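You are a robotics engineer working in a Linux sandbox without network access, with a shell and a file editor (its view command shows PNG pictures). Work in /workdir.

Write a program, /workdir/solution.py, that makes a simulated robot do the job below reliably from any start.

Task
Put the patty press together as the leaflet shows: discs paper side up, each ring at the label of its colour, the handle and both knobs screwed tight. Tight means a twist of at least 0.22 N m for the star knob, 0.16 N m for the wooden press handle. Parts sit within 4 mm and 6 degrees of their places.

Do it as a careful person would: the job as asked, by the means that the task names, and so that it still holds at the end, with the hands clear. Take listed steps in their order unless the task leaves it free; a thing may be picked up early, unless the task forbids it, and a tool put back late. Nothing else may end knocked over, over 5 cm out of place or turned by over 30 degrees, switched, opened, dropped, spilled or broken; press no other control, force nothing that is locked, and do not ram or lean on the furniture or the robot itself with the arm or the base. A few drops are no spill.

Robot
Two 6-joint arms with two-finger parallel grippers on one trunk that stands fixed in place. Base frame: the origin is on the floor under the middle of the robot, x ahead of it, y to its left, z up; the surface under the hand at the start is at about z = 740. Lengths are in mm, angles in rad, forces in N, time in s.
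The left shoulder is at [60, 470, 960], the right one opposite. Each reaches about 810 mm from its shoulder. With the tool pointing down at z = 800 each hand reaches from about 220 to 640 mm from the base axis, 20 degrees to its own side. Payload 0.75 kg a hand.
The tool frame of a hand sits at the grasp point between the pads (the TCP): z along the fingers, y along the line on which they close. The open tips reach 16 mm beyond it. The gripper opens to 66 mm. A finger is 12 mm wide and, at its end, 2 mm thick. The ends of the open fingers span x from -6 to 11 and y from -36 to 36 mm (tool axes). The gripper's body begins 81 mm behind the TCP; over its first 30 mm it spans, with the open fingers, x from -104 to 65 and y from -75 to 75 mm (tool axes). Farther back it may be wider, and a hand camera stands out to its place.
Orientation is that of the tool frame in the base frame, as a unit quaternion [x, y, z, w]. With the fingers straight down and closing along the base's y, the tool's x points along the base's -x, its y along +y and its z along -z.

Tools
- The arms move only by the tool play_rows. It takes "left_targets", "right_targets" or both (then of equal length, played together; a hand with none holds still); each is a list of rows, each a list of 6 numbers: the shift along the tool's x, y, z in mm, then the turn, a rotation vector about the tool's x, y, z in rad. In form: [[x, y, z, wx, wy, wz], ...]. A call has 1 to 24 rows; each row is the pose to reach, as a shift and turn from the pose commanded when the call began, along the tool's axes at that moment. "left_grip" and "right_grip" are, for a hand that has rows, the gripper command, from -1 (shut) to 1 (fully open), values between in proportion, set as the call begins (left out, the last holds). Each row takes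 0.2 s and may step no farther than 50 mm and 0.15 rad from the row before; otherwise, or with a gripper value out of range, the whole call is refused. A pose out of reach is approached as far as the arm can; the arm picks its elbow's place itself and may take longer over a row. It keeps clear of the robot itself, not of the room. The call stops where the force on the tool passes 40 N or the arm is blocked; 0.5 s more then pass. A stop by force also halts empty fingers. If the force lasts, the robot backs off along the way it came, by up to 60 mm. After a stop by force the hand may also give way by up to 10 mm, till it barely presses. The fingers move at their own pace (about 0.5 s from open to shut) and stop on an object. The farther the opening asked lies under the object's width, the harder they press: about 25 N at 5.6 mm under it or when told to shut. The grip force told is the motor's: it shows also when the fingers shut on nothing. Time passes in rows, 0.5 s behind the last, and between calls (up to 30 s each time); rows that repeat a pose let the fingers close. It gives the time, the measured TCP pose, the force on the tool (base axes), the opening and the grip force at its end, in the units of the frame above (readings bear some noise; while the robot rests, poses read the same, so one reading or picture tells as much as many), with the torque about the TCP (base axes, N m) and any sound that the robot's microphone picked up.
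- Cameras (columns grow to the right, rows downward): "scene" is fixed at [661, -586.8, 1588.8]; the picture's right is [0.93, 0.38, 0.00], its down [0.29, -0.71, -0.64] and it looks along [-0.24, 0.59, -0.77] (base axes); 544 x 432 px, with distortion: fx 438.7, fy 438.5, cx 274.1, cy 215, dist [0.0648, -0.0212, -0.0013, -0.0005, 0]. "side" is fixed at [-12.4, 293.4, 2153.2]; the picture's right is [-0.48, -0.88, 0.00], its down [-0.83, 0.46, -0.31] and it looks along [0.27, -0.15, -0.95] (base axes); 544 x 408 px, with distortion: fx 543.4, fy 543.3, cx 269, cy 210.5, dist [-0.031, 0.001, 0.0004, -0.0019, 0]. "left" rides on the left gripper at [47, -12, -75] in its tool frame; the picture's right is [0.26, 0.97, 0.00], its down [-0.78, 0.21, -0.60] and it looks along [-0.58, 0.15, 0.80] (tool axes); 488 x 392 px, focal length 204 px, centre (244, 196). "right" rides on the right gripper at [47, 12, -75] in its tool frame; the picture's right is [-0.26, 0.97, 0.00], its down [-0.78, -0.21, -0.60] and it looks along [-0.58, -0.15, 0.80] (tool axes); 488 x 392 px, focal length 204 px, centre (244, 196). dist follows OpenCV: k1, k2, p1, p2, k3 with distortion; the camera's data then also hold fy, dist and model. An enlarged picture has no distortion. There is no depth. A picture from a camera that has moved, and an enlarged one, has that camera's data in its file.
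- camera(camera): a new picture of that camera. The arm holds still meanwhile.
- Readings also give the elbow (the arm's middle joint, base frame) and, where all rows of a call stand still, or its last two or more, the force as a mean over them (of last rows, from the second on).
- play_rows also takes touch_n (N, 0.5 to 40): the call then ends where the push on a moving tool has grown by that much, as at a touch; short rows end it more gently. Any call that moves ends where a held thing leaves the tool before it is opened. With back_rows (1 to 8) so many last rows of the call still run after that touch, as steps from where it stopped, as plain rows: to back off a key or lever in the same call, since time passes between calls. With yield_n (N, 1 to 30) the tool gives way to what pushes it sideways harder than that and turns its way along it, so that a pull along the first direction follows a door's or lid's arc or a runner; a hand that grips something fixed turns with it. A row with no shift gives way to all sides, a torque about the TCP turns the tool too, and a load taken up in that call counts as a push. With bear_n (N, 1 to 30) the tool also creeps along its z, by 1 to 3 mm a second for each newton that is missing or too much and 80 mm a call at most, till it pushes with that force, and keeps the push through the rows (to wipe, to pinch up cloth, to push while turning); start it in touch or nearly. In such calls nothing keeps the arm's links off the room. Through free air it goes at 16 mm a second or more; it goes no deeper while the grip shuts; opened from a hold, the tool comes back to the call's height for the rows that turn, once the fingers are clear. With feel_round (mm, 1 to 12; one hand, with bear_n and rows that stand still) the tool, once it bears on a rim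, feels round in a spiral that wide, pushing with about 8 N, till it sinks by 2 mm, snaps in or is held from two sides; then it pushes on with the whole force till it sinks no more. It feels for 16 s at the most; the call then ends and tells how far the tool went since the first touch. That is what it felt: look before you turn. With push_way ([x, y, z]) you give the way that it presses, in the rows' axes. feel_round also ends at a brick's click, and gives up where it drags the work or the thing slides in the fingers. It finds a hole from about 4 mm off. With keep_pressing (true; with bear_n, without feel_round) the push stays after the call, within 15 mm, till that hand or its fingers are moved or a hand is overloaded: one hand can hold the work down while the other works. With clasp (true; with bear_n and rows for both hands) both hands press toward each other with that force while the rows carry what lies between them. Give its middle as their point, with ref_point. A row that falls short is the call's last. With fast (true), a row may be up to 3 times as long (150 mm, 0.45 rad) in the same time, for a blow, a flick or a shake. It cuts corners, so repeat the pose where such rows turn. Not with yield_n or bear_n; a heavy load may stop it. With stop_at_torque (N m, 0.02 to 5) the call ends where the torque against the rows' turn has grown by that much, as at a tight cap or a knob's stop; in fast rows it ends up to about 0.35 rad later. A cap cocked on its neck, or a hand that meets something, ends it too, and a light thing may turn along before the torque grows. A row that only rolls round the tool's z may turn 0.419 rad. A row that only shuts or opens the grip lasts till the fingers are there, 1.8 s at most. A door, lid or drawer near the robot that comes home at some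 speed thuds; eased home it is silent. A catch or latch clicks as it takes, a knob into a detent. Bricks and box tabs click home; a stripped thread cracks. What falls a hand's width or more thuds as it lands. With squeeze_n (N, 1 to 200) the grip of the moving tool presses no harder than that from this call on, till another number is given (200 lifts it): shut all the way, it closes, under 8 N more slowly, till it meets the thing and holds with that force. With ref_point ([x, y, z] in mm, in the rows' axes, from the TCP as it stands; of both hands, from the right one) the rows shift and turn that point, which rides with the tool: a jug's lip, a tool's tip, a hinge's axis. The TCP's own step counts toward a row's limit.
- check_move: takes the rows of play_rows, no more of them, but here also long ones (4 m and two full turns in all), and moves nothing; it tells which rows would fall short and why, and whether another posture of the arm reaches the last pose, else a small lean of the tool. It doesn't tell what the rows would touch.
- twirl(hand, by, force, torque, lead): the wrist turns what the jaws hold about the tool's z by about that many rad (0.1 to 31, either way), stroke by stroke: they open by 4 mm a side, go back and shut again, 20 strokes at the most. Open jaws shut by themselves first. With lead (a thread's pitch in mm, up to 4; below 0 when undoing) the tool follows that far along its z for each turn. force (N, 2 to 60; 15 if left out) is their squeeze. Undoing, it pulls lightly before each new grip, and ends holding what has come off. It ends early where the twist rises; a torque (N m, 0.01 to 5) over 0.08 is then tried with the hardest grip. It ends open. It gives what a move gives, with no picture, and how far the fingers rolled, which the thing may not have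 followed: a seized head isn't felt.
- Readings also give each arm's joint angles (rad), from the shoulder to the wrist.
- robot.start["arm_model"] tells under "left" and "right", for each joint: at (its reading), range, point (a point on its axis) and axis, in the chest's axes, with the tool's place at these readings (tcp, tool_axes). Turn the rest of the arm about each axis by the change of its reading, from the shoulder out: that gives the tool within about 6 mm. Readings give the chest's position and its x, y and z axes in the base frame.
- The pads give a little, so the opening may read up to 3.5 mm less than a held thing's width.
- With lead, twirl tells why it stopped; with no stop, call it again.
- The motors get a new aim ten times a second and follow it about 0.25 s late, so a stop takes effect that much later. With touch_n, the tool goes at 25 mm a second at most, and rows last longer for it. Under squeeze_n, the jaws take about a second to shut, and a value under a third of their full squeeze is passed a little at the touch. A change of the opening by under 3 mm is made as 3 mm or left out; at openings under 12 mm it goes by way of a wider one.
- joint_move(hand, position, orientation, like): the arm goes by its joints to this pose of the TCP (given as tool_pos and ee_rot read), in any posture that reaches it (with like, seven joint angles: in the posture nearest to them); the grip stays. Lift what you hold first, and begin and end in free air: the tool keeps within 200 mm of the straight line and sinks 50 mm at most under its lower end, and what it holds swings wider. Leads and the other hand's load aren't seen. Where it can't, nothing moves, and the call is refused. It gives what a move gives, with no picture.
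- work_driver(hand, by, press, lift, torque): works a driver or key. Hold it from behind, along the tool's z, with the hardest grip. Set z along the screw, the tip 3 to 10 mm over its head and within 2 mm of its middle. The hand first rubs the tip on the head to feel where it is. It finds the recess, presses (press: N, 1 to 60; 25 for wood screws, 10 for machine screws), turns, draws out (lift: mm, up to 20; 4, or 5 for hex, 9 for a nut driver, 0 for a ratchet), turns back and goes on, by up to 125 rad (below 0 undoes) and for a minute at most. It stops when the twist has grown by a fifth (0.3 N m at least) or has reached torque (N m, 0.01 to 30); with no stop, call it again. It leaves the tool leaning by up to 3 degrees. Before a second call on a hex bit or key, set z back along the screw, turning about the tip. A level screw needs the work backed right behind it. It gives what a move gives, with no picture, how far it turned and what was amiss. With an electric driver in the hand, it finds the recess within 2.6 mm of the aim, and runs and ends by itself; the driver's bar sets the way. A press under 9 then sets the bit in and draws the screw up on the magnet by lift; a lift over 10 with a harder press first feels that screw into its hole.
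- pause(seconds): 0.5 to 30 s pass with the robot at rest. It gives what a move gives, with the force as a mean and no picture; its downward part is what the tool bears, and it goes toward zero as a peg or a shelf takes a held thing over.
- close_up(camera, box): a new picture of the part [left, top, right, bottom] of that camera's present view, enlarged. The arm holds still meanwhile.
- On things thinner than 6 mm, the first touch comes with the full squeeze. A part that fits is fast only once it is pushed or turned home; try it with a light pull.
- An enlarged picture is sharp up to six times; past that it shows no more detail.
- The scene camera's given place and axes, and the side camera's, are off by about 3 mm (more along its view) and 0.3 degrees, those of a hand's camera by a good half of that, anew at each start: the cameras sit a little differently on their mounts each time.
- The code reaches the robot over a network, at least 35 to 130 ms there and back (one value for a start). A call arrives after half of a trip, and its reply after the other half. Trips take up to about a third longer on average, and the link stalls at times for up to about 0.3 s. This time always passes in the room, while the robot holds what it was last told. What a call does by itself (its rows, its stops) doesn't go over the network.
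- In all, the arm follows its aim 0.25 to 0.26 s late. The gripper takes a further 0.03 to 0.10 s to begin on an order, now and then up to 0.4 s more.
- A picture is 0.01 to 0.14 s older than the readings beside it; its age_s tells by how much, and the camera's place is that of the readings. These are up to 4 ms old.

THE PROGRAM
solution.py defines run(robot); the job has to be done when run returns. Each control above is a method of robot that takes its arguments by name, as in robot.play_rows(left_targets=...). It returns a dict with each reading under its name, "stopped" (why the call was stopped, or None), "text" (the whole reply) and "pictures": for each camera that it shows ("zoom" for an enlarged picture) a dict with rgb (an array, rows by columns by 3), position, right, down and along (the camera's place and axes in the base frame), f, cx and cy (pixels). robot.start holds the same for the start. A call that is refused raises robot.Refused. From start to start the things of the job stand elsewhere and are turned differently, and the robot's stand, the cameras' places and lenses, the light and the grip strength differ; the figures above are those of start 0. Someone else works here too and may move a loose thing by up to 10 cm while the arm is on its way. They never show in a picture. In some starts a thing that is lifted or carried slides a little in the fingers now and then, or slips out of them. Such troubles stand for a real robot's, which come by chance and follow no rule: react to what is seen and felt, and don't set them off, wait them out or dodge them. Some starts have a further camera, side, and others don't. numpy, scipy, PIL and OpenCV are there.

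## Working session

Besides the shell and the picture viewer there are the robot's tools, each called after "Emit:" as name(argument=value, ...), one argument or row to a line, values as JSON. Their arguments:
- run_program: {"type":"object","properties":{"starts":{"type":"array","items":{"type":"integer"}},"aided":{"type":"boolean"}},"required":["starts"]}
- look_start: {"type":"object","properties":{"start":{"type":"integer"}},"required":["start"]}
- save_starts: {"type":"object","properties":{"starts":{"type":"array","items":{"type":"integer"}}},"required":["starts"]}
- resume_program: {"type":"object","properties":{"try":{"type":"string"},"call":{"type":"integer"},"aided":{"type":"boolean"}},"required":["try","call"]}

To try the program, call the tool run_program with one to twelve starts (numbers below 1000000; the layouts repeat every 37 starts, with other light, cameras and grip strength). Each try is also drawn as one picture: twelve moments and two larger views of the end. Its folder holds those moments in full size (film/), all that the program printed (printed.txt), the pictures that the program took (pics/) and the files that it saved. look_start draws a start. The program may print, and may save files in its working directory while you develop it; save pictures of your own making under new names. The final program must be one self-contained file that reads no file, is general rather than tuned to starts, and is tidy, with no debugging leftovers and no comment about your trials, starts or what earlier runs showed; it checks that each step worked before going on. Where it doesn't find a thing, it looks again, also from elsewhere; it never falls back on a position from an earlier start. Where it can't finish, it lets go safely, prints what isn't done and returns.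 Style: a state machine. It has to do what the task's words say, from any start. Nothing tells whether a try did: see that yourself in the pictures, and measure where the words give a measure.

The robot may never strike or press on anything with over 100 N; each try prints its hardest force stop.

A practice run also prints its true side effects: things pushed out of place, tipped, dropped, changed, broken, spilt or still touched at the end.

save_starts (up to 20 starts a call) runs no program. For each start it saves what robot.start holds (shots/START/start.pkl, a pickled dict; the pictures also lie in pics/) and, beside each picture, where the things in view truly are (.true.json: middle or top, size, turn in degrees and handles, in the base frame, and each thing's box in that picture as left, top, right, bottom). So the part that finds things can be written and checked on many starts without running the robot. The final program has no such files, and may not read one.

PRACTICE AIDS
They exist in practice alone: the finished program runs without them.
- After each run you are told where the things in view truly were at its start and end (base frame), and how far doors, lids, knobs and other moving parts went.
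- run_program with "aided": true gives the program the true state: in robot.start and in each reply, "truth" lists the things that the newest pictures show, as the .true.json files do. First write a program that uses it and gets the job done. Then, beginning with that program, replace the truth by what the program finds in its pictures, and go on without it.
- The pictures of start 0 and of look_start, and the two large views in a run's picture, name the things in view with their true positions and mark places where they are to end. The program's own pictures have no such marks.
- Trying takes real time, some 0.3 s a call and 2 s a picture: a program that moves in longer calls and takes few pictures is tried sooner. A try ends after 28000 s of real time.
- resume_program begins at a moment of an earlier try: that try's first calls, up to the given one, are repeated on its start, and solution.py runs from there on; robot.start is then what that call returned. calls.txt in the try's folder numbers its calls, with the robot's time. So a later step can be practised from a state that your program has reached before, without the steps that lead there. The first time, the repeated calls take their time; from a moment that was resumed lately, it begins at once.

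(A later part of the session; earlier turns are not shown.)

```bash
cd /workdir && cat src/f_hand.py src/g_find.py
```

```text
# ---------------------------------------------------------------------------
# Calibration: a Kalman filter over both arms' errors and the place of the base
# ---------------------------------------------------------------------------

class Calibration:
    """Each arm has lasting joint offsets, offsets that change with its posture, and an offset of the tool."""

    LASTING = np.array([14, 8, 8, 35, 25, 50]) / 1000
    PASSING = np.array([1.5, 2.5, 2.5, 6, 6, 5]) / 1000
    TOOL = np.array([0.8, 0.8, 0.8, 0.004, 0.004, 0.004])
    FLOOR = scatter(0.12, 0.12, 0.0008, 0.0008)
    ARMS = {"left": slice(0, 18), "right": slice(18, 36)}
    BASE = slice(36, 39)

    def __init__(self):
        arm = np.r_[self.LASTING, self.PASSING, self.TOOL]
        self.x, self.P = np.zeros(39), np.diag(np.r_[arm, arm, 0, 0, 0] ** 2)

    def offsets(self, side):
        lasting, passing, tool = self.x[self.ARMS[side]].reshape(3, 6)
        return lasting + passing, changed(np.eye(4), tool)

    def travel(self, side, angle):
        """Forgets what holds only near a posture, as the joints turn by angle."""
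        keep, renew = np.ones(39), np.zeros(39)
        rows = np.arange(39)[self.ARMS[side]][6:12]
        keep[rows] = math.exp(-angle / 0.8 - 0.01)
        renew[rows] = (1 - keep[rows] ** 2) * self.PASSING ** 2
        self.x, self.P = keep * self.x, self.P * np.outer(keep, keep) + np.diag(renew)

    @property
    def base(self):
        x, y, yaw = self.x[self.BASE]
        return upright((x, y, TABLE + PLATE), yaw)

    def put_base(self, T, side, yaw):
        self.x[self.BASE] = T[0, 3], T[1, 3], heading(T[:, 0])
        self.P[self.BASE], self.P[:, self.BASE] = 0, 0
        self.loosen_base(side, yaw)

    def loosen_base(self, side, yaw):
        self.P[self.BASE, self.BASE] += np.diag(np.square([side, side, yaw]))

    def slopes(self, hand, T, on_base):
        """How the pose at which a hand's camera finds a thing changes with the state."""
        H = np.zeros((6, 39))
        joints = hand.link.slopes(hand.q + self.offsets(hand.side)[0])
        tool = np.kron(np.eye(2), hand.T[:3, :3])
        H[:, self.ARMS[hand.side]] = -lever(T[:3, 3] - hand.T[:3, 3]) @ np.hstack([joints, joints, tool])
        if on_base:
            H[:, self.BASE] = lever(T[:3, 3] - self.base[:3, 3])[:, [0, 1, 5]]
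        return H

    def expect(self, hand, T, own, on_base=False):
        """Where the camera should find a thing at T whose own pose has the covariance own."""
        H = self.slopes(hand, T, on_base)
        return Fit(T, H @ self.P @ H.T + own + self.FLOOR)

    def learn(self, hand, prior, fit, on_base=False):
        """Takes in a fit that was made from an expected pose; returns the thing's pose in the room."""
        seen = inv(hand.T) @ fit.T
        gain = self.P @ self.slopes(hand, prior.T, on_base).T @ np.linalg.inv(prior.spread)
        self.x = self.x + gain @ change(prior.T, fit.T)
        kept = np.linalg.inv(np.linalg.inv(prior.spread) + np.linalg.inv(
            np.linalg.inv(np.linalg.inv(fit.spread) - np.linalg.inv(prior.spread) * 0.999) + self.FLOOR))
        self.P = self.P - gain @ (prior.spread - kept) @ gain.T
        return hand.T @ seen


# ---------------------------------------------------------------------------
# A hand with its camera
# ---------------------------------------------------------------------------

OPEN = 66.0


class Hand:
    """Moves by joint angles, ahead of the goal by what friction holds each joint back."""

    LAG = np.array([[-3.2, 3.2], [-21, 6], [-8, 10], [-3.5, 3], [-7, 3], [-2, 5]]) / 1000
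    NOISE, ENCODER = np.array([0.15, 0.15, 0.15, 0.002, 0.002, 0.002]), 0.0005

    def __init__(self, robot, side, calibration):
        self.robot, self.side, self.calibration = robot, side, calibration
        self.link = Linkage(robot.start, side)
        self.mount = camera_mount(side)
        self.q = self.link.angles(robot.start[side + "_joint angles"])
        self.take(robot.start)
        self.command, self.goal, self.lag = self.q.copy(), self.q.copy(), np.zeros(6)

    def take(self, reply):
        read = pose(reply[self.side + "_tool_pos"], Rotation.from_quat(reply[self.side + "_ee_rot"]).as_matrix())
        before, q = self.q, self.link.angles(reply[self.side + "_joint angles"])
        slopes = self.link.slopes(q) / self.NOISE[:, None]
        miss = change(self.link.forward(q), read) / self.NOISE
        self.q = q + np.linalg.solve(slopes.T @ slopes + np.eye(6) / self.ENCODER ** 2, slopes.T @ miss)
        self.calibration.travel(self.side, norm(self.q - before))
        self.width, self.squeeze = reply[self.side + "_gripper_width"], reply[self.side + "_grasp_force"]
        self.force, self.torque = (np.array(reply[self.side + key]) for key in ("_ft_force", "_wrist_torque"))
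        self.reply, self.stopped = reply, reply.get("stopped")
        if self.stopped:
            self.command, self.goal, self.lag = self.q.copy(), self.q.copy(), np.zeros(6)

    def pose_at(self, q):
        offsets, tool = self.calibration.offsets(self.side)
        return self.link.forward(q + offsets) @ tool

    def angles_for(self, T):
        offsets, tool = self.calibration.offsets(self.side)
        return self.link.inverse(T @ inv(tool)) - offsets

    @property
    def T(self):
        """The true pose of the tool, as far as it is known."""
        return self.pose_at(self.q)

    def send(self, commands, width=None, **options):
        """Plays commanded joint angles as rows; False if the call was stopped."""
        if width is not None:
            options[self.side + "_grip"] = float(np.clip(2 * width / OPEN - 1, -1, 1))
        for first in range(0, len(commands), 24):
            back = inv(self.link.forward(self.command))
            rows = [change(np.eye(4), back @ self.link.forward(q)).tolist() for q in commands[first:first + 24]]
            reply = self.robot.play_rows(**{self.side + "_targets": rows}, **options)
            self.command = commands[first:first + 24][-1]
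            self.take(reply)
            if self.stopped:
                return False
        return True

    def follow(self, postures, **options):
        commands = []
        for q in postures:
            step = q - self.goal
            self.lag = np.where(step > 3e-4, self.LAG[:, 1], np.where(step < -3e-4, self.LAG[:, 0], self.lag))
            self.goal = q
            commands.append(q + self.lag)
        return self.send(commands + commands[-1:], **options)

    def glide(self, T, step=25.0, **options):
        """Goes along a straight line."""
        start = self.pose_at(self.goal)
        distance, angle = apart(start, T)
        count = max(1, math.ceil(max(distance / step, angle / 0.08)))
        return self.follow([self.angles_for(between(start, T, (k + 1) / count)) for k in range(count)], **options)

    def sweep_to(self, T, **options):
        """Goes by turning each joint evenly."""
        end, count = self.angles_for(T), 1
        while True:
            postures = np.linspace(self.goal, end, count + 1)
            poses = [self.link.forward(q) for q in postures]
            if all(d < 28 and a < 0.09 for d, a in map(apart, poses, poses[1:])):
                return self.follow(postures[1:], **options)
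            count += 1 + count // 4

    def rise(self, height, step=15.0, **options):
        return self.glide(shifted(self.pose_at(self.goal), height * UP), step, **options)

    def trim(self, point, target, tolerance=0.5, way=None):
        """Brings a point (tool axes) over target with the wrist alone; returns what is still missing.

        With way, a pair of a direction in tool axes and a heading, it lines those up as well.
        The arm ignores very small moves, so each goes by way of a slight roll.
        """
        before = self.q
        for attempt in range(7):
            here = apply(self.T, point)
            miss = (target - here)[:2]
            slopes = (lever(here - self.T[:3, 3]) @ self.link.slopes(self.q))[[0, 1, 5], 3:]
            if way is None:
                slopes[2], miss = UP, np.r_[miss, 0]
            else:
                slopes[2], miss = POST_X * slopes[2], np.r_[miss, POST_X * wrap(way[1] - heading(self.T[:3, :3] @ way[0]))]
            if norm(miss) < tolerance or attempt == 6:
                break
            command = self.command + np.r_[0, 0, 0, np.clip(np.linalg.solve(slopes, 0.85 * miss), -0.04, 0.04)]
            if not self.send([command + (0, 0, 0, 0, 0, 0.04), command, command]):
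                return math.inf
        self.goal = self.goal + self.q - before
        self.lag = self.command - self.goal
        return norm(miss)

    def grip(self, width, **options):
        return self.send([self.command] * 3, width, **options)

    def picture(self, data):
        """A picture of this hand's camera, placed in tool axes and with the fingers masked."""
        picture = Picture(data, self.mount)
        for hull in finger_hulls(self.width):
            picture.cover(hull)
        return picture

    def look(self):
        """A wide picture, placed in the room."""
        return self.placed(self.picture(self.robot.camera(camera=self.side)["pictures"][self.side]))

    def look_at(self, points):
        """An enlarged picture round points, all in tool axes."""
        local = apply(inv(self.mount), points)
        pixels = WIDE_SIZE / 2 + WIDE_F * local[:, :2] / np.maximum(local[:, 2:], 10)
        low, high = np.clip(pixels.min(0) - 12, 0, WIDE_SIZE), np.clip(pixels.max(0) + 12, 0, WIDE_SIZE)
        half = WIDE_SIZE / 2 * np.clip(((high - low) / WIDE_SIZE).max(), 0.18, 1)
        middle = np.clip((low + high) / 2, half, WIDE_SIZE - half)
        box = [int(v) for v in np.r_[middle - half, middle + half]]
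        return self.picture(self.robot.close_up(camera=self.side, box=box)["pictures"]["zoom"])

    def look_closely(self, kind, T):
        """An enlarged picture of a part in the room."""
        return self.placed(self.look_at(apply(inv(self.T) @ T, kind.skin)))

    def placed(self, picture):
        picture.place = self.T @ self.mount
        return picture

    def find_mount(self):
        """Measures where the camera sits, from the open fingertips; False if they aren't made out."""
        shape = fingertip_shape(self.width)
        picture = self.look_at([(x, y, z) for x in (-14, 16) for y in (-44, 44) for z in (0, 16)])
        picture.covered[:] = 0
        prior = Fit(np.eye(4), scatter(1.6, 1.6, 0.003, 0.003))
        fit = max((refine([picture], shape, prior, T, reach=8) for T in sweep(picture, shape, [prior.T], 18)),
                  key=lambda f: f.support, default=prior)
        if fit.support > 0.7:
            self.mount = inv(fit.T) @ self.mount
        return fit.support > 0.7

# ---------------------------------------------------------------------------
# Finding things in pictures
# ---------------------------------------------------------------------------

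class Chart:
    """The directions of a picture's edges, laid flat on a level plane."""

    def __init__(self, picture, height, coarse=1.0):
        eye = picture.place[:3, 3]
        self.cell = coarse * (eye[2] - height) / 190
        reach = 1.7 * (eye[2] - height)
        self.origin = np.maximum(eye[:2] - reach, REGION[0])
        xs, ys = map(np.arange, self.origin, np.minimum(eye[:2] + reach, REGION[1]), [self.cell] * 2)
        pixels = picture.project(np.stack(np.broadcast_arrays(xs, ys[:, None], height), -1))
        flat = picture.sample(pixels, cv2.GaussianBlur(picture.smooth, (0, 0), 0.4 * coarse))
        dx, dy = (cv2.Sobel(flat, cv2.CV_32F, *d, scale=0.125) for d in ((1, 0), (0, 1)))
        share = picture.shows(pixels, 2) / ((dx * dx + dy * dy).sum(2) + 25)
        self.fields = [cv2.GaussianBlur((f.sum(2) * share).astype(np.float32), (0, 0), 0.6)
                       for f in (dx * dx - dy * dy, 2 * dx * dy)]

    def match(self, points, tangents):
        """How well edge points, given from a middle, fit at each cell."""
        cells = np.round(points[:, :2] / self.cell).astype(int)
        half = np.abs(cells).max(0)
        angle = 2 * np.arctan2(tangents[:, 0], -tangents[:, 1])
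        score = 0
        for field, part in zip(self.fields, (np.cos(angle), np.sin(angle))):
            kernel = np.zeros(2 * half[::-1] + 1, np.float32)
            np.add.at(kernel, tuple((cells + half).T[::-1]), part / len(cells))
            score = score + cv2.filter2D(field, -1, kernel, borderType=cv2.BORDER_CONSTANT)
        return score


chart_of = functools.lru_cache(maxsize=12)(Chart)


def guesses(picture, shape, rest, yaws, height, most, coarse, least):
    """Poses, rest shifted and turned by one of yaws, at which the edges near a height seem to be in the picture."""
    eye = apply(inv(rest), rest[:3, 3] + 3000 * UP)
    rows = shape.edges(eye)
    rows = rows[~shape.hides(rows[:, :3], eye) & (np.abs(apply(rest, rows[:, :3])[:, 2] - height) < 5)]
    chart = chart_of(picture, height, coarse)
    poses = [upright((0, 0, 0), yaw) @ rest for yaw in yaws]
    scores = np.array([chart.match(apply(T, rows[:, :3]), rows[:, 3:6] @ T[:3, :3].T) for T in poses])
    best = scores.max(0)
    window = np.ones((2 * round(8 / chart.cell) + 1,) * 2)
    peaks = sorted(np.argwhere((best > least) & (best >= cv2.dilate(best, window))), key=lambda p: -best[tuple(p)])
    return [shifted(poses[scores[:, row, column].argmax()], (*(chart.origin + chart.cell * np.array([column, row])), 0))
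            for row, column in peaks[:most]]


def search(pictures, shape, prior, starts=(), others=(), reach=12.0):
    """The best fit within about reach pixels of the unenlarged picture from any start."""
    starts = sweep(pictures[0], shape, list(starts) or [prior.T], reach * pictures[0].f / WIDE_F, others)
    return max((refine(pictures, shape, prior, T, others, 8.0) for T in [prior.T] + starts), key=lambda f: f.count)


def colours_at(picture, points, shape, T):
    """Brightness, warmth and greenness, against the table's, at a shape's points as far as they are in view."""
    pixels = picture.project(apply(T, points[~shape.hides(points, apply(inv(T), picture.place[:3, 3]))]))
    pixels = pixels[picture.shows(pixels)]
    if len(pixels) == 0:
        return np.full((1, 3), np.nan)
    red, green, blue = np.log((picture.sample(pixels[None])[0] + 4) / picture.table).T
    return np.stack([(red + green + blue) / 3, red - blue, green - (red + blue) / 2], 1)


def is_table(colours):
    return (np.abs(colours) < (0.55, 0.13, 0.07)).all(-1)


class Leaflet:
    """The leaflet on its stand, found by votes for its pale margin."""

    SHAPE, SLANT = leaflet_shape(), pose((0, 0, TABLE + 5), rot(29.6 * DEG * EY))
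    SKIN = Shape().box((-4, -220, 0), (-4, 220, 305)).skin(4.0)
    PLACES = np.stack(np.meshgrid(np.arange(440, 800, 8.0), np.arange(-360, 261, 12.0), 0.0), -1).reshape(-1, 3)
    YAWS = np.arange(-21, 22, 3) * DEG

    def __init__(self):
        self.votes, self.pictures, self.T = np.zeros((len(self.YAWS), len(self.PLACES))), [], None

    def take_in(self, picture):
        red, _, blue = np.log(picture.smooth + 4).transpose(2, 0, 1)
        pale = 2 * red - blue
        rows = self.SHAPE.edges(None)[::3]
        for votes, yaw in zip(self.votes, self.YAWS):
            inner, outer = (picture.project(apply(upright((0, 0, 0), yaw) @ self.SLANT, rows[:, :3] + step * rows[:, 6:9])
                                            + self.PLACES[:, None]) for step in (-7, 9))
            rise = np.clip(picture.sample(inner, pale) - picture.sample(outer, pale), -0.35, 0.35)
            votes += (rise * (picture.shows(inner) & picture.shows(outer))).sum(1)
        self.pictures.append(picture)
        yaw, place = np.unravel_index(self.votes.argmax(), self.votes.shape)
        T = upright(self.PLACES[place], self.YAWS[yaw]) @ self.SLANT
        fit = refine(self.pictures, self.SHAPE, Fit(T, scatter(8, 2, 0.015, 0.04)))
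        self.T = fit.T if self.votes.max() > 17 else None
```

```bash
cd /workdir && cat src/h_world.py src/i_plan.py
```

```text
# ---------------------------------------------------------------------------
# What is known of the table
# ---------------------------------------------------------------------------

@dataclass(eq=False)
class Thing:
    """A loose part; merit tells how well it was seen."""
    kind: Kind
    T: np.ndarray
    merit: float = 1.0

    @property
    def middle(self):
        return apply(self.T, (0, 0, self.kind.height / 2))

    @property
    def stands(self):
        return self.T[2, 2] > 0.9

    def overlaps(self, other):
        a, b = (thing.T @ pose((0, 0, thing.kind.height / 2)) for thing in (self, other))
        spines = [apply(T, np.linspace(-140, 140, 29)[:, None] * EX * (thing.kind is BAR))[:, :2]
                  for T, thing in ((a, self), (b, other))]
        return norm(spines[0][:, None] - spines[1], axis=2).min() < max(0.8 * (self.kind.radius + other.kind.radius), 22)


def lying(kind):
    """The pose of a part on its side at the origin, for those that can lie."""
    rise = 8.5 * DEG if kind is HANDLE else 0.0
    height = 16.3 if kind is HANDLE else kind.radius
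    return pose((0, 0, TABLE + height), rot((math.pi / 2 - rise) * EY)) @ pose((0, 0, -kind.height / 2))


def rests(kind, fallen):
    """Ways in which a part may be met with: pose, turns about the vertical, height of its plainest edges."""
    standing = (pose((0, 0, TABLE)), kind.yaws if kind in (BAR, KNOB) else (0.0,), TABLE + kind.rim)
    on_side = (lying(kind), np.arange(0, 360 if kind is HANDLE else 180, 15) * DEG, TABLE + kind.radius)
    if kind is HANDLE:
        return [on_side, standing]
    return [standing, on_side] if fallen and kind in (SLEEVE, SPRING) else [standing]


def on_table(picture, thing):
    """Whether the picture has the part's colour on it and the bare table round it."""
    kind, T = thing.kind, thing.T
    colour = np.median(colours_at(picture, kind.skin, kind.shape, T), axis=0)
    if not all(low < value < high for value, (low, high) in zip(colour, kind.looks)):
        return False
    shadow = apply(T, kind.skin)[:, :2]
    ways = np.array([level(angle)[:2] for angle in np.arange(0, 360, 10) * DEG])
    fringe = np.c_[shadow[(shadow @ ways.T).argmax(0)] + 7 * ways, np.full(len(ways), TABLE)]
    if kind is BAR:
        fringe = apply(T, [(x, y, 0) for x in range(-150, 151, 15) for y in (-24, 24)])
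    return is_table(colours_at(picture, apply(inv(T), fringe), kind.shape, T)).mean() > 0.42


def sightings(picture, kinds, fallen):
    """The parts of these kinds that a wide picture shows on the table, best first."""
    found = []
    for kind in kinds:
        coarse = 2.0 if kind is BAR else 1.0
        for rest, yaws, height in rests(kind, fallen):
            starts = guesses(picture, kind.shape, rest, yaws, height, 30, coarse, 0.2)
            for T in [T for T in starts if on_table(picture, Thing(kind, T))][:6]:
                fit = refine([picture], kind.shape, Fit(T, scatter(3, 2, 0.01, 0.08)), None, (), 4 * coarse)
                sharp = picture.f / norm(fit.T[:3, 3] - picture.place[:3, 3])
                thing = Thing(kind, fit.T, fit.support ** 3 * fit.shown * math.sqrt(sharp))
                if fit.support > 0.75 and fit.shown > 0.5 and on_table(picture, thing):
                    found.append(thing)
    return sorted(found, key=lambda thing: -thing.merit)


@dataclass(eq=False)
class Slot:
    """A place in the press. Heights are those of the part's foot over the plate."""
    name: str
    kind: Kind
    x: float
    entry: float            # where the part first meets what takes it
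    seat: float             # where it ends
    twist: float = 0.0      # N m to which it is screwed
    filled: bool = False
    tight: bool = False
    tries: int = 0

    @property
    def done(self):
        return self.filled and (self.tight or not self.twist)


def leaflet_steps():
    pins = [(f"at the {colour} label", x) for colour, x in LABEL_X.items()]
    posts = [("on the red side's post", -POST_X), ("on the green side's post", POST_X)]
    return ([Slot("disc " + where, DISC, x, PIN_TOP, 0) for where, x in pins]
            + [Slot(kind.name, kind, LABEL_X[colour], 9, 0) for colour, kind in RINGS.items()]
            + [Slot("follower " + where, FOLLOWER, x, 26, 9) for where, x in pins]
            + [Slot("sleeve " + where, SLEEVE, x, POST_TOP, 0) for where, x in posts]
            + [Slot("bar", BAR, 0, POST_TOP, 46), Slot("handle", HANDLE, 0, 70, 58, 0.3)]
            + [Slot("spring " + where, SPRING, x, POST_TOP, 58) for where, x in posts]
            + [Slot("knob " + where, KNOB, x, POST_TOP, 88, 0.4) for where, x in posts])


class Room:
    """A map of how high things stand, in several copies that are widened by growing margins."""

    CELL, MARGINS = 2.0, np.array([2, 4, 8, 14, 22])

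    def __init__(self, clouds, span):
        self.size = ((REGION[1] - REGION[0]) / self.CELL).astype(int)
        heights = np.full(self.size, TABLE, np.float32)
        points = np.vstack(clouds)
        np.maximum.at(heights, self.cells(points), points[:, 2])
        y = REGION[0, 1] + self.CELL * np.arange(self.size[1])
        heights[:, (y < span[0]) | (y > span[1])] = TABLE + 130
        self.maps = np.array([cv2.dilate(heights, cv2.getStructuringElement(cv2.MORPH_ELLIPSE, (m + 1, m + 1)))
                              for m in self.MARGINS.tolist()])

    def cells(self, points):
        return tuple(np.clip(np.round((points[:, :2] - REGION[0]) / self.CELL).astype(int), 0, self.size - 1).T)

    def clearance(self, points, upward=1.0):
        """The widest margin that all points keep: sideways, and by the share `upward` also above things."""
        rows, columns = self.cells(points)
        free = (points[:, 2] >= self.maps[:, rows, columns] + upward * self.MARGINS[:, None]).all(1)
        return int((self.MARGINS * free).max())


class World:
    def __init__(self, calibration):
        self.calibration, self.leaflet = calibration, Leaflet()
        self.things, self.slots = [], leaflet_steps()
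        self.ground = np.zeros((0, 2))

    def place_of(self, slot, height=None):
        return self.calibration.base @ pose((slot.x, 0, slot.seat if height is None else height))

    def assembled(self, without=None):
        return [(slot.kind, self.place_of(slot)) for slot in self.slots if slot.filled and slot is not without]

    def occluders(self, without=None):
        return [(kind.shape, T, 1.0) for kind, T in self.assembled(without)]

    def wanted(self):
        """The kinds of the parts that aren't in the press yet, one entry for each part."""
        return [slot.kind for slot in self.slots if not slot.filled]

    def missing(self):
        wanted = self.wanted()
        return [kind for kind in dict.fromkeys(wanted) if sum(t.kind is kind for t in self.things) < wanted.count(kind)]

    def note_ground(self):
        """Notes where things have stood: between those places there is table."""
        corners = apply(self.calibration.base, [(x, y, 0) for x in (-160, 160) for y in (-55, 39)])
        middles = [apply(t.T, (x, 0, 0)) for t in self.things for x in ((-140, 140) if t.kind is BAR else (0,))]
        points = np.vstack([self.ground, corners[:, :2], *(m[:2] for m in middles)])
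        self.ground = cv2.convexHull(points.astype(np.float32))[:, 0]

    def room(self, without=None):
        solids = [(BASE, self.calibration.base)] + self.assembled(without)
        solids += [(thing.kind, thing.T) for thing in self.things if thing is not without]
        clouds = [apply(T, kind.skin) for kind, T in solids] + [apply(self.leaflet.T, Leaflet.SKIN)]
        return Room(clouds, (self.ground[:, 1].min() - 115, self.ground[:, 1].max() + 115))

    def mask(self, picture):
        """Masks the press and the leaflet."""
        base = self.calibration.base
        picture.cover(apply(base, BASE.skin[BASE.skin[:, 2] <= 0]))
        for sign in (-1, 1):
            picture.cover(apply(base, [(sign * POST_X + x, y, z) for x in (-6, 6) for y in (-6, 6) for z in (0, POST_TOP)]))
        for kind, T in self.assembled():
            picture.cover(apply(T, kind.skin))
        if self.leaflet.T is not None:
            picture.cover(apply(self.leaflet.T, Leaflet.SHAPE.edges(None)[:, :3]))

    def scan(self, hand, picture, fallen=False):
        """Brings the list of loose parts up to date with a wide picture that the hand has just taken."""
        self.mask(picture)
        self.things = [thing for thing in self.things if not is_gone(picture, thing)]
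        seen, met = sightings(picture, dict.fromkeys(self.wanted()), fallen), []
        for new in seen:
            if any(new.overlaps(thing) for thing in met):
                continue
            met.append(new)
            known = [thing for thing in self.things if thing.overlaps(new)]
            if len(known) == 1 and known[0].kind is new.kind and known[0].stands == new.stands:
                if new.merit > 0.8 * known[0].merit or norm(new.middle - known[0].middle) > 15:
                    known[0].T, known[0].merit = new.T, new.merit
                continue
            new = confirmed(hand, new, [rival for rival in seen if rival.overlaps(new)])
            if new is not None:
                self.things = [thing for thing in self.things if not thing.overlaps(new)] + [new]


def is_gone(picture, thing):
    """Whether a picture has the bare table where a part was."""
    if picture.shows(picture.project(apply(thing.T, thing.kind.skin))).mean() < 0.8:
        return False
    colours = colours_at(picture, thing.kind.skin, thing.kind.shape, thing.T)
    return (is_table(colours) & (colours[:, 0] > -0.35)).mean() > 0.85


def confirmed(hand, thing, rivals):
    """The one of some overlapping sightings that an enlarged picture bears out, if any."""
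    picture = hand.look_closely(thing.kind, thing.T)
    fits = [(search([picture], rival.kind.shape, Fit(rival.T, scatter(4, 3, 0.015, 0.15)), spins(rival.kind, rival.T), (), 4),
             rival) for rival in rivals[:4]]
    fit, best = max(fits, key=lambda pair: pair[0].support * pair[0].shown ** 0.5 / pair[1].kind.sure)
    return Thing(best.kind, fit.T, best.merit) if fit.support > best.kind.sure else None


def spins(kind, T):
    """The turns of a part about its axis that a search has to try."""
    return [T] if kind is BAR else [T @ upright((0, 0, 0), yaw) for yaw in kind.yaws]

# ---------------------------------------------------------------------------
# Planning: which hand takes a part, how it leans, and where the part is set down between
# ---------------------------------------------------------------------------

LEANS = (0, 8, 16, 23, 30, 36, 42, 50, 58, 70, 82, 95, 110, 122, -15, -30, -40, -55, -70, -82, -95, -110, -122)
SPIN = 15 * DEG
RELAY_COST = 3.0


def pad_of(kind):
    """The point of the tool that comes to lie on a part's axis."""
    depth = {DISC: 3.5, BAR: 4.5}.get(kind, 8.0)
    return np.array([3.4 - 0.2 * depth, 0, 15.7 - depth])


def grasp(kind, lean):
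    """The tool's pose on a part, in the part's axes; lean is in degrees."""
    R, pad = pointing(0, lean * DEG), pad_of(kind)
    tips = (np.array([(-1.6, 0, 15.7), (8.3, 0, 15.7)]) - pad) @ R[2]
    return pose(max(kind.grip, 1.5 - tips.min()) * UP - R @ pad, R)


def opening(kind):
    return min(OPEN, kind.width + 18)


@functools.cache
def fingers(kind):
    return finger_skin(opening(kind))


@dataclass
class Way:
    """A pose of a hand on a part."""
    hand: Hand
    lean: float
    tool: np.ndarray
    cost: float


def cost_of(hand, kind, tool, room, lift):
    """How awkward a pose of the tool is, and that pose raised by lift; infinite if it won't do."""
    if tool[2, 2] > -0.5:
        return math.inf
    postures = [hand.angles_for(T) for T in (tool, shifted(tool, lift * UP))]
    slack = min(map(hand.link.slack, postures))
    if slack < 0.08:
        return math.inf
    body, tips = room.clearance(apply(tool, GRIPPER_BODY)), room.clearance(apply(tool, fingers(kind)), 0)
    if body < 4 or tips < 2:
        return math.inf
    lean, (_, _, _, twist, _, roll) = math.acos(-tool[2, 2]), np.abs(postures[0])
    return (10 * max(0, 0.3 - slack) + 8 / body + 5 / tips - 0.6
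            + 1.6 * lean ** 2 + 0.3 * twist + 0.1 * roll ** 2)


def spins_for(kind, T, free):
    """Turns about a part's axis from which it may be held; free, where the part's own turn is still open."""
    if T[2, 2] < 0.7:
        down = heading(-T[2, :3])
        return np.array([down, down + math.pi])
    if kind is BAR:
        return np.array([0, math.pi])
    return np.arange(0, 2 * math.pi - 0.01, 60 * DEG if kind is KNOB and not free else SPIN)


def costs_round(hand, kind, T, lean, spins, room, lift):
    tools = [T @ upright((0, 0, 0), spin) @ grasp(kind, lean) for spin in spins]
    return tools, np.array([cost_of(hand, kind, tool, room, lift) for tool in tools])


def ways(hands, kind, T, room, free=False, lift=45.0, turning=False, only=None):
    """The best way to hold a part at T for each hand and lean; if turning, with room to turn it clockwise."""
    found = {}
    for hand in hands:
        if norm(T[:3, 3] - hand.link.shoulder) > 810:
            continue
        for lean in LEANS:
            if (only is not None and (hand, lean) not in only) or (T[2, 2] > 0.95 and abs(lean) > 60):
                continue
            tools, costs = costs_round(hand, kind, T, lean, spins_for(kind, T, free), room, lift)
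            if turning:
                costs = np.max([np.roll(costs, k) for k in range(4)], axis=0)
            if np.isfinite(costs.min()):
                found[hand, lean] = Way(hand, lean, tools[costs.argmin()], costs.min())
    return found


@dataclass
class Move:
    """A pick and a put; spot is the part's pose on the table, or None if it goes into the press."""
    pick: Way = None
    put: Way = None
    spot: np.ndarray = None
    cost: float = math.inf


def joined(picks, puts, spot=None):
    moves = [Move(way, puts[key], spot, way.cost + puts[key].cost) for key, way in picks.items() if key in puts]
    return min(moves, key=lambda move: move.cost, default=Move())


def free_spots(world, room, kind, near):
    """Points of the table with room for a part, the roomy ones near some points first."""
    low, high = world.ground.min(0), world.ground.max(0)
    angle = np.arange(0, 2 * math.pi, 0.15)[:, None]
    rim = np.hstack([np.cos(angle), np.sin(angle), 0 * angle])
    spots = []
    for x in np.arange(low[0], high[0], 12.0):
        for y in np.arange(low[1], high[1], 12.0):
            spot = np.array([x, y, TABLE])
            if cv2.pointPolygonTest(world.ground, (x, y), True) >= 0 and room.clearance(spot[None], 0) >= 22:
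                margin = room.clearance(spot + max(kind.radius, 22) * rim, 0)
                if margin >= 8:
                    spots.append((sum(norm(spot - point) ** 2 for point in near) + 4e5 / margin, x, y))
    kept = []
    for _, x, y in sorted(spots):
        if all(math.hypot(x - other[0], y - other[1]) > 40 for other in kept):
            kept.append(np.array([x, y, 0]))
    return kept


def plan_move(world, hands, thing, slot):
    """The next move that brings a part to its slot: straight there, or by way of the table."""
    kind, room, place = thing.kind, world.room(thing), world.place_of(slot)
    picks = ways(hands, kind, thing.T, room)
    puts = ways(hands, kind, place, room, True, slot.entry - slot.seat + 30, slot.twist > 0)
    best = joined(picks, puts)
    if not picks or not puts or kind is BAR:
        return best
    cheapest = min(puts.values(), key=lambda way: way.cost)
    least = min(way.cost for way in picks.values()) + cheapest.cost + RELAY_COST
    near = [min(picks.values(), key=lambda way: way.cost).hand.link.shoulder, cheapest.hand.link.shoulder, place[:3, 3]]
    spots = free_spots(world, room, kind, near) if best.cost > least else []
    for count, spot in enumerate(spots[:30]):
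        if count >= 6 and np.isfinite(best.cost):
            break
        T = pose(spot + TABLE * UP)
        there = ways(hands, kind, T, room, True, only={*picks, *puts})
        move = joined(picks, there, T)
        move.cost += joined(there, puts).cost + RELAY_COST
        best = min(best, move, key=lambda m: m.cost)
    return best if np.isfinite(best.cost) or thing.stands else plan_turn(hands, kind, picks, spots, room)


def plan_turn(hands, kind, picks, spots, room):
    """A move that lays a lying part down anew, so that it can be stood up from there."""
    best = Move()
    for count, spot in enumerate(spots[:30]):
        if count >= 3 and np.isfinite(best.cost):
            break
        standing = ways(hands, kind, pose(spot + TABLE * UP), room, True)
        for yaw in np.arange(0, 360, 30) * DEG:
            T = upright(spot, yaw) @ lying(kind)
            there = ways(hands, kind, T, room, only={*picks, *standing})
            move = joined(picks, there, T)
            move.cost += joined(there, standing).cost
            best = min(best, move, key=lambda m: m.cost)
    return best


def plan_strokes(hand, kind, T, room):
    """The lean, and the range of the tool's turn about a standing part, that screw it down best."""
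    spins, best = np.arange(0, 2 * math.pi - 0.01, SPIN), (math.inf, None, 0, 0)
    for lean in [lean for lean in LEANS if 0 <= lean <= 50]:
        tools, costs = costs_round(hand, kind, upright(T[:3, 3]), lean, spins, room, 5.0)
        rolls = [hand.angles_for(tool)[5] for tool in tools]
        for first in range(len(spins)):
            worst = costs[first]
            for count in range(1, 17):
                worst = max(worst, costs[first - count])
                if not np.isfinite(worst) or abs(rolls[first - count] - rolls[first - count + 1]) > 1:
                    break
                if count >= 4:
                    best = min(best, (worst + 16 / count, lean, spins[first], count * SPIN), key=lambda b: b[0])
    return best[1:]


def viewpoints(hand, point, room, distance=190.0):
    """Poses from which the hand's camera has a clear view of a point, the handiest first."""
    found = []
    for lean in (0, 15, 30, 45):
        for turn in (0, -0.6, 0.6, -1.2, 1.2):
            R = pointing(heading(point - hand.link.shoulder) + turn, lean * DEG)
            tool = pose(point - R @ (hand.mount[:3, 3] + distance * np.array([-0.25, 0, 0.97])), R)
            gripper = apply(tool, np.vstack([GRIPPER_BODY, finger_skin(OPEN)]))
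            if hand.link.slack(hand.angles_for(tool)) > 0.12 and room.clearance(gripper) >= 14:
                found.append((lean + 25 * abs(turn), tool))
    return [tool for _, tool in sorted(found, key=lambda f: f[0])]
```

```bash
cd /workdir && cat exp/lib2.py exp/lib3.py exp/e10.py exp/off.py exp/t24.py exp/t25.py exp/t27.py exp/t28.py exp/show.py
```

```text
import pickle,time
np.set_printoptions(precision=2, suppress=True, linewidth=200)
LOG=[];MOVES=[]
class Spy:
    def __init__(s,robot): s.robot=robot; s.start=robot.start; s.Refused=robot.Refused; s.truth=robot.start.get('truth'); s.hands={}; s.tag=''
    def __getattr__(s,name):
        f=getattr(s.robot,name)
        def call(**kw):
            r=f(**kw)
            if name in('camera','close_up'):
                s.truth=r.get('truth'); h=s.hands.get(kw['camera'])
                LOG.append(dict(tag=s.tag,cam=kw['camera'],data=list(r['pictures'].values())[0],truth=s.truth,**(dict(T=h.T,q=h.q,mount=h.mount,width=h.width,base=h.calibration.base) if h else {})))
            elif r.get('stopped'): print('STOP',name,r['stopped'])
            return r
        return call
_send=Hand.send
def send(s,commands,width=None,**o):
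    c0,q0=s.command,s.q; r=_send(s,commands,width,**o); MOVES.append(dict(side=s.side,c0=c0,q0=q0,commands=np.array(commands),q=s.q,raw=s.link.angles(s.reply[s.side+'_joint angles']),pos=s.reply[s.side+'_tool_pos'],F=s.force,M=s.torque,tag=s.robot.tag,ok=r,width=s.width)); return r
Hand.send=send
def save(): pickle.dump(LOG,open('log.pkl','wb')); pickle.dump(MOVES,open('moves.pkl','wb'))
SH=dict(base=base_shape(),disc=disc_shape(),ring=ring_shape(),follower=follower_shape(),sleeve=sleeve_shape(),spring=spring_shape(),knob=knob_shape(),handle=handle_shape(),bar=bar_shape())
def setup(robot):
    robot=Spy(robot); cal=Calibration(); L,R=Hand(robot,'left',cal),Hand(robot,'right',cal); robot.hands=dict(left=L,right=R)
    b=[t for t in robot.truth if 'base' in t['name']][0]
    cal.put_base(upright(b['centre'],b['yaw']*DEG)@pose((0,8,0)),1,.01)
    return robot,cal,L,R
def radial(h,p): return heading(np.array(p,float)-h.link.shoulder)
def park(h): h.glide(shifted(h.T,max(0,950-h.T[2,3])*UP)); h.sweep_to(pose((300,380 if h.side=='left' else -380,1000),pointing(0)))
def search(pics,S,prior,others=(),starts=None,reach=20):
    c=sweep(pics[0],S,starts or [prior.T],reach*pics[0].f/204,others)
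    return max([refine(pics,S,prior,T,others,reach=8) for T in c]+[refine(pics,S,prior,None,others)],key=lambda f:f.count)
def see_base(h,others=(),first=False,pics=None):
    cal=h.calibration; pics=h.placed(pics or [h.look()]); prior=cal.expect(h,cal.base,scatter(.01,.2,.001,.0001),True); eye=pics[0].place
    if first: f=search(pics,SH['base'],prior,others,[turned(prior.T,a*DEG*eye[:3,2],eye[:3,3]) for a in (-5,-2.5,0,2.5,5)],28)
    else: f=refine(pics,SH['base'],prior,None,others)
    if f.support>.45: cal.learn(h,prior,f,True)
    print('   base sup %.2f n %d'%(f.support,f.count),'innov',change(prior.T,f.T)*[1,1,1,57,57,57]); return f
def calibrate(h):
    c=h.calibration.base[:3,3]; g=1 if h.side=='left' else -1
    for k,(d,dy,lean) in enumerate((((-90,110,170),0,5),((-140,60,150),.5,20),((-30,130,160),-.5,10))):
        p=c+np.array(d)*(1,g,1); h.sweep_to(pose(p,pointing(radial(h,c)+dy*g,lean*DEG)))
        if k==0: print('mount',h.find_mount(),h.mount[:3,3])
        see_base(h,first=k<2)
def around(T,r,H): return apply(T,[(x,y,z) for x in(-r,r) for y in(-r,r) for z in(0,H)])
def see_part(h,kind,T,r,H,side=4,starts=None,own=None):
    pics=h.placed([h.look_at(around(inv(h.T)@T,r+2*side,H))]); cal=h.calibration
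    prior=cal.expect(h,T,scatter(side,.5,.004,.3) if own is None else own); f=search(pics,SH[kind],prior,(),starts,12)
    W=cal.learn(h,prior,f); print('   see',kind,'sup %.2f'%f.support,W[:3,3],'was',T[:3,3]); return W
def truth_of(robot,name,near):
    c=[t for t in robot.truth if name in t['name']]
    return min(c,key=lambda t:norm(np.array(t['centre'])-near)) if c else None
def show(h,tag=''): print(tag,'T',h.T[:3,3],'F',h.force,'M',h.torque,'w',h.width,h.squeeze)
def tell(robot,name,near):
    t=truth_of(robot,name,near); print('   truth',t and (t['centre'],t['foot_top_z'],t['tilt'],t['yaw']))
def pick(h,kind,p,r,H,tip,opening=66,yaw=None,lean=0,squeeze=200,name=None):
    robot=h.robot; robot.tag='pick '+kind
    T=upright((p[0],p[1],740)); yaw=radial(h,p) if yaw is None else yaw; R=pointing(yaw,lean); pad=np.array([3,0,12.])
    G=lambda T,up:pose(T[:3,3]+(tip+4+up)*UP-R@pad,R)
    h.glide(shifted(h.T,max(0,900-h.T[2,3])*UP)); h.sweep_to(G(T,150),width=opening); h.glide(G(T,H+12-tip))
    h.look(); t=truth_of(robot,name or kind,p)
    if norm(np.array(t['centre'][:2])-p[:2])>8: return pick(h,kind,np.array(t['centre']),r,H,tip,opening,None,lean,squeeze,name)
    T=see_part(h,kind,T,r,H,starts=[T@upright((0,0,0),a*DEG) for a in range(0,60,10)] if kind=='knob' else None); tell(robot,kind,p)
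    if kind=='knob':
        k=heading(T[:,0]); yaw+=wrap(6*(k-yaw))/6; R=pointing(yaw,lean)
    h.glide(G(T,H+4-tip),step=4); print('   trim',h.trim(pad,T[:3,3])); h.glide(G(T,0),step=5); print('   at',(h.T-G(T,0))[:3,3])
    h.grip(0,squeeze_n=squeeze); h.grip(0); show(h,'   gripped')
    held=inv(h.T)@T; h.glide(shifted(h.pose_at(h.goal),30*UP),step=10)
    return in_hand(h,kind,held,r,H)
def in_hand(h,kind,held,r,H):
    pic=h.look_at(around(held,r+3,H)); f=search([pic],SH[kind],Fit(held,scatter(1.5,1,.02,.05)),reach=5)
    print('   in hand sup %.2f'%f.support,f.T[:3,3],change(held,f.T)*[1,1,1,57,57,57],'est',(h.T@f.T)[:3,3]); tell(h.robot,kind,h.T[:3,3]); return f.T
def hover(h,kind,held,x,z,off=(0,0),yaw=None):
    cal=h.calibration; h.robot.tag='place '+kind
    tgt=lambda:apply(cal.base,(x,0,z))+(*off,0)
    yaw=radial(h,tgt()) if yaw is None else yaw
    R=h.T[:3,:3]; R=rot(swing((R@held[:3,:3])[:,2],UP))@R; R=rot(wrap(yaw-heading(R[:,1])+math.pi/2)*UP)@R
    G=lambda up:pose(tgt()+up*UP-R@held[:3,3],R)
    h.glide(shifted(h.T,max(0,930-h.T[2,3])*UP)); h.sweep_to(pose((*G(0)[:2,3],max(930,G(40)[2,3])),R)); h.glide(G(25))
    see_base(h,[(SH[kind],h.T@held,1.5)]); h.glide(G(5),step=4); see_base(h,[(SH[kind],h.T@held,1.5)])
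    print('   trim',h.trim(held[:3,3],tgt()),'est',(h.T@held)[:3,3],'tgt',tgt()); h.look(); tell(h.robot,kind,tgt())
def down(h,held,dz,n):
    for k in range(n):
        h.glide(shifted(h.pose_at(h.goal),-dz*UP),step=3); print('   down',apply(inv(h.calibration.base),(h.T@held)[:3,3]),'F',h.force)
def leave(h,kind,w=66):
    h.grip(w); h.glide(shifted(h.T,45*UP),step=10); h.look(); tell(h.robot,kind,h.T[:3,3])
def run(robot):
    robot,cal,L,R=setup(robot); robot.tag='survey'
    try:
        for h,g in ((R,-1),(L,1)): h.sweep_to(pose((310,480*g,1020),pointing(0)))
        robot.camera(camera='scene')
        for h,g in ((L,1),(R,-1)):
            for k,(x,y,z,yaw,lean) in enumerate(((390,470,970,0,-20),(420,270,970,-20,-18),(400,120,960,-42,-5),(360,170,960,-15,18))):
                h.sweep_to(pose((x,y*g,z),pointing(yaw*g*DEG,lean*DEG)))
                if k==0: print(h.find_mount(),end=' ')
                h.look()
            h.sweep_to(pose((310,480*g,1020),pointing(0)))
    finally: save(); pickle.dump({k:v for k,v in robot.start.items() if k!='pictures'},open('start.pkl','wb'))
from dev import *
import time
class Fake:
    def __init__(s,start): s.start=start
def load(run):
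    L=pickle.load(open(run+'/log.pkl','rb')); st=pickle.load(open(run+'/start.pkl','rb')); cal=Calibration(); H={s:Hand(Fake(st),s,cal) for s in('left','right')}
    return L,st,cal,H
def at(H,e):
    h=H[e['cam']]; h.calibration.travel(h.side,norm(h.q-e['q'])); h.q=e['q']; h.mount=e['mount']; h.width=e['width']; return h,h.placed([h.picture(e['data'])])[0]
STARTS=(0,1,2,4,5,6,7,8,9,13,15,16)
def true_base(st):
    b=[t for t in st['truth'] if 'base' in t['name']][0]; return upright((*b['centre'][:2],754),b['yaw']*DEG)@pose((0,8,0))
from off import *
S=base_shape(); OUT={}
for n in STARTS:
    L,st,cal,H=load(f'runs/014_start{n}'); B=true_base(st); known=False; pics=[]; out=[]
    es=[e for e in L if e['cam']!='scene' and e['data']['f']<300][::-1]
    for e in es:
        h,p=at(H,e)
        if not known:
            best=None
            for T in guesses(p,S,pose((0,0,754)),np.arange(0,360,4)*DEG,754,8,2.2,.15):
              for T in (T,T@upright((0,-16,0),math.pi)):
                f=refine([p],S,cal.expect(h,T,scatter(8,.2,.001,.06)),None,(),10)
                if best is None or f.support*f.count>best.support*best.count: best=f
            if best.support>.72: cal.put_base(best.T,10,.05); known=True
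        if known:
            prior=cal.expect(h,cal.base,scatter(.01,.2,.001,.0001),True); eye=p.place
            f=search([p],S,prior,[turned(prior.T,a*DEG*eye[:3,2],eye[:3,3]) for a in (-6,-3,0,3,6)],(),30)
            if f.support>.7 and f.count>100: cal.learn(h,prior,f,True)
            out.append('%.2f/%3d %3.0f'%(f.support,f.count,apart(cal.base,B)[0]))
        h.placed([p]); pics.append(p)
    print(n,'|'.join(out)); OUT[n]=pics,st['truth'],cal.base
pickle.dump(OUT,open('tmp/survey.pkl','wb'))
from off import *
OUT=pickle.load(open('tmp/survey.pkl','rb'))
KINDS=[DISC,*RINGS.values(),FOLLOWER,SLEEVE,BAR,HANDLE,SPRING,KNOB]
t0=time.time(); ims=[]; names=[]
for n,(pics,truth,B) in OUT.items():
    seen={}; odd=[]
    for i,p in enumerate(pics):
        for th in sightings(p,KINDS,False):
            t=min(truth,key=lambda t:norm(np.array(t['centre'][:2])-th.middle[:2])); d=norm(np.array(t['centre'][:2])-th.middle[:2])
            if d<22 and all(w in t['name'].split() for w in th.kind.name.split()): seen.setdefault(id(t),[]).append(th.merit)
            else:
                odd.append('%s%d(%d,%d)%.2f'%(th.kind.name[:4],i,*th.middle[:2],th.merit))
                if th.kind not in(HANDLE,KNOB) or th.merit<.3: ims.append(draw(p,[(th.kind.shape,th.T)],3,crop=200)); names.append('%d %s %.2f'%(n,th.kind.name,th.merit))
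    print(n,[(t['name'],t['centre']) for t in truth[1:] if id(t) not in seen],''.join(str(len(seen.get(id(t),[]))) for t in truth[1:]),'%.2f'%min(max(v) for v in seen.values()),*odd)
print(time.time()-t0); montage(ims[:48],'tmp/m.png',8,.9,names[:48])
from off import *
OUT=pickle.load(open('tmp/survey.pkl','rb'))
KINDS=[DISC,*RINGS.values(),FOLLOWER,SLEEVE,BAR,HANDLE,SPRING,KNOB]
for n in map(int,sys.argv[1:]):
    pics,truth,B=OUT[n]; L,st,cal,H=load(f'runs/014_start{n}'); cal.put_base(true_base(st),1,.01); w=World(cal); hands=list(H.values())
    for i in (0,1,4,5): w.leaflet.take_in(pics[i])
    for t in truth[1:]:
        k=[k for k in KINDS if all(x in t['name'].split() for x in k.name.split())][0]; w.things.append(Thing(k,upright((*t['centre'][:2],740),t['yaw']*DEG)))
    for p in pics[:4]:
        w.mask(p)
        for th in sightings(p,[KNOB,HANDLE],False):
            if th.merit>.3 and not any(th.overlaps(o) for o in w.things): w.things.append(th)
    w.note_ground(); out=[]; t0=time.time()
    for slot in w.slots:
        c=[t for t in w.things if t.kind is slot.kind]
        if not c: out.append('MISSING'); continue
        th=min(c,key=lambda t:norm(t.middle-w.place_of(slot)[:3,3])); s=slot.kind.name[:4]+':'
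        for hop in range(4):
            m=plan_move(w,hands,th,slot)
            if not np.isfinite(m.cost): s+='FAIL(%d,%d)'%(len(ways(hands,th.kind,th.T,w.room(th))),len(ways(hands,th.kind,w.place_of(slot),w.room(th),True))); break
            s+='%s%d(%.1f,%.1f)'%(m.pick.hand.side[0],m.pick.lean,m.pick.cost,m.put.cost)
            if m.spot is None: break
            th.T=m.spot; s+='>'
        w.things.remove(th); slot.filled=True
        if slot.twist and m.pick:
            lean,a,span=plan_strokes(m.pick.hand,slot.kind,w.place_of(slot),w.room(slot)); s+='[%s,%d]'%(lean,span/DEG)
        out.append(s)
    print(n,*out,'%.0fs'%(time.time()-t0),flush=True)
from off import *
OUT=pickle.load(open('tmp/survey.pkl','rb'))
KINDS=[DISC,*RINGS.values(),FOLLOWER,SLEEVE,BAR,HANDLE,SPRING,KNOB]
def mk(n,upto):
    pics,truth,B=OUT[n]; L,st,cal,H=load(f'runs/014_start{n}'); cal.put_base(true_base(st),1,.01); w=World(cal); hands=list(H.values())
    for i in (0,1,4,5): w.leaflet.take_in(pics[i])
    for t in truth[1:]:
        k=[k for k in KINDS if all(x in t['name'].split() for x in k.name.split())][0]; w.things.append(Thing(k,upright((*t['centre'][:2],740),t['yaw']*DEG)))
    w.note_ground()
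    for slot in w.slots[:upto]:
        th=min([t for t in w.things if t.kind is slot.kind],key=lambda t:norm(t.middle-w.place_of(slot)[:3,3])); w.things.remove(th); slot.filled=True
    return w,hands
w,hands=mk(5,5); slot=w.slots[5]; th=[t for t in w.things if t.kind is slot.kind][0]; room=w.room(th)
for T in (th.T,w.place_of(slot)): print([(k[0].side,k[1],round(v.cost,1)) for k,v in ways(hands,th.kind,T,room,True).items()])
sp=free_spots(w,room,th.kind,[h.link.shoulder for h in hands]); print(np.array(sp)[:,:2].tolist())
im=cv2.cvtColor(np.clip((room.maps[0]-740)*3,0,255).astype(np.uint8),cv2.COLOR_GRAY2BGR)
for s in sp: cv2.circle(im,tuple(((s[:2]-REGION[0])/2).astype(int)[::-1].tolist()),3,(0,0,255),-1)
cv2.polylines(im,[((w.ground-REGION[0])/2).astype(np.int32)[:,::-1].copy()],True,(0,255,0))
cv2.imwrite('tmp/m.png',cv2.resize(im[::-1,::-1],None,fx=1.5,fy=1.5))
w,hands=mk(6,7); 
for th in [t for t in w.things if t.kind is FOLLOWER]:
    room=w.room(th); print(th.T[:3,3],[(k[0].side,k[1],round(v.cost,1)) for k,v in ways(hands,th.kind,th.T,room,True).items()])
th=[t for t in w.things if t.kind is FOLLOWER][0]; room=w.room(th); h=hands[0]
for lean in (42,50,58):
    for a in (-45,-30,-15,0):
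        tool=upright(th.T[:3,3],a*DEG)@grasp(FOLLOWER,lean); print(lean,a,'%.2f'%h.link.slack(h.angles_for(tool)),room.clearance(apply(tool,GRIPPER_BODY)),room.clearance(apply(tool,fingers(FOLLOWER)),0),end=' | ')
from dev import *
L=pickle.load(open(sys.argv[1]+'/log.pkl','rb')); idx=eval(sys.argv[2]); cols=int(sys.argv[3]) if len(sys.argv)>3 else 4; sc=float(sys.argv[4]) if len(sys.argv)>4 else .8
if callable(idx): idx=[i for i,e in enumerate(L) if idx(e)]
idx=[i for i in idx if i<len(L)]
montage([(255*(L[i]['data']['rgb']/255.)**.75).astype(np.uint8)[:,:,::-1] for i in idx],'tmp/m.png',cols,sc,['%d %s'%(i,L[i]['tag']) for i in idx])
```

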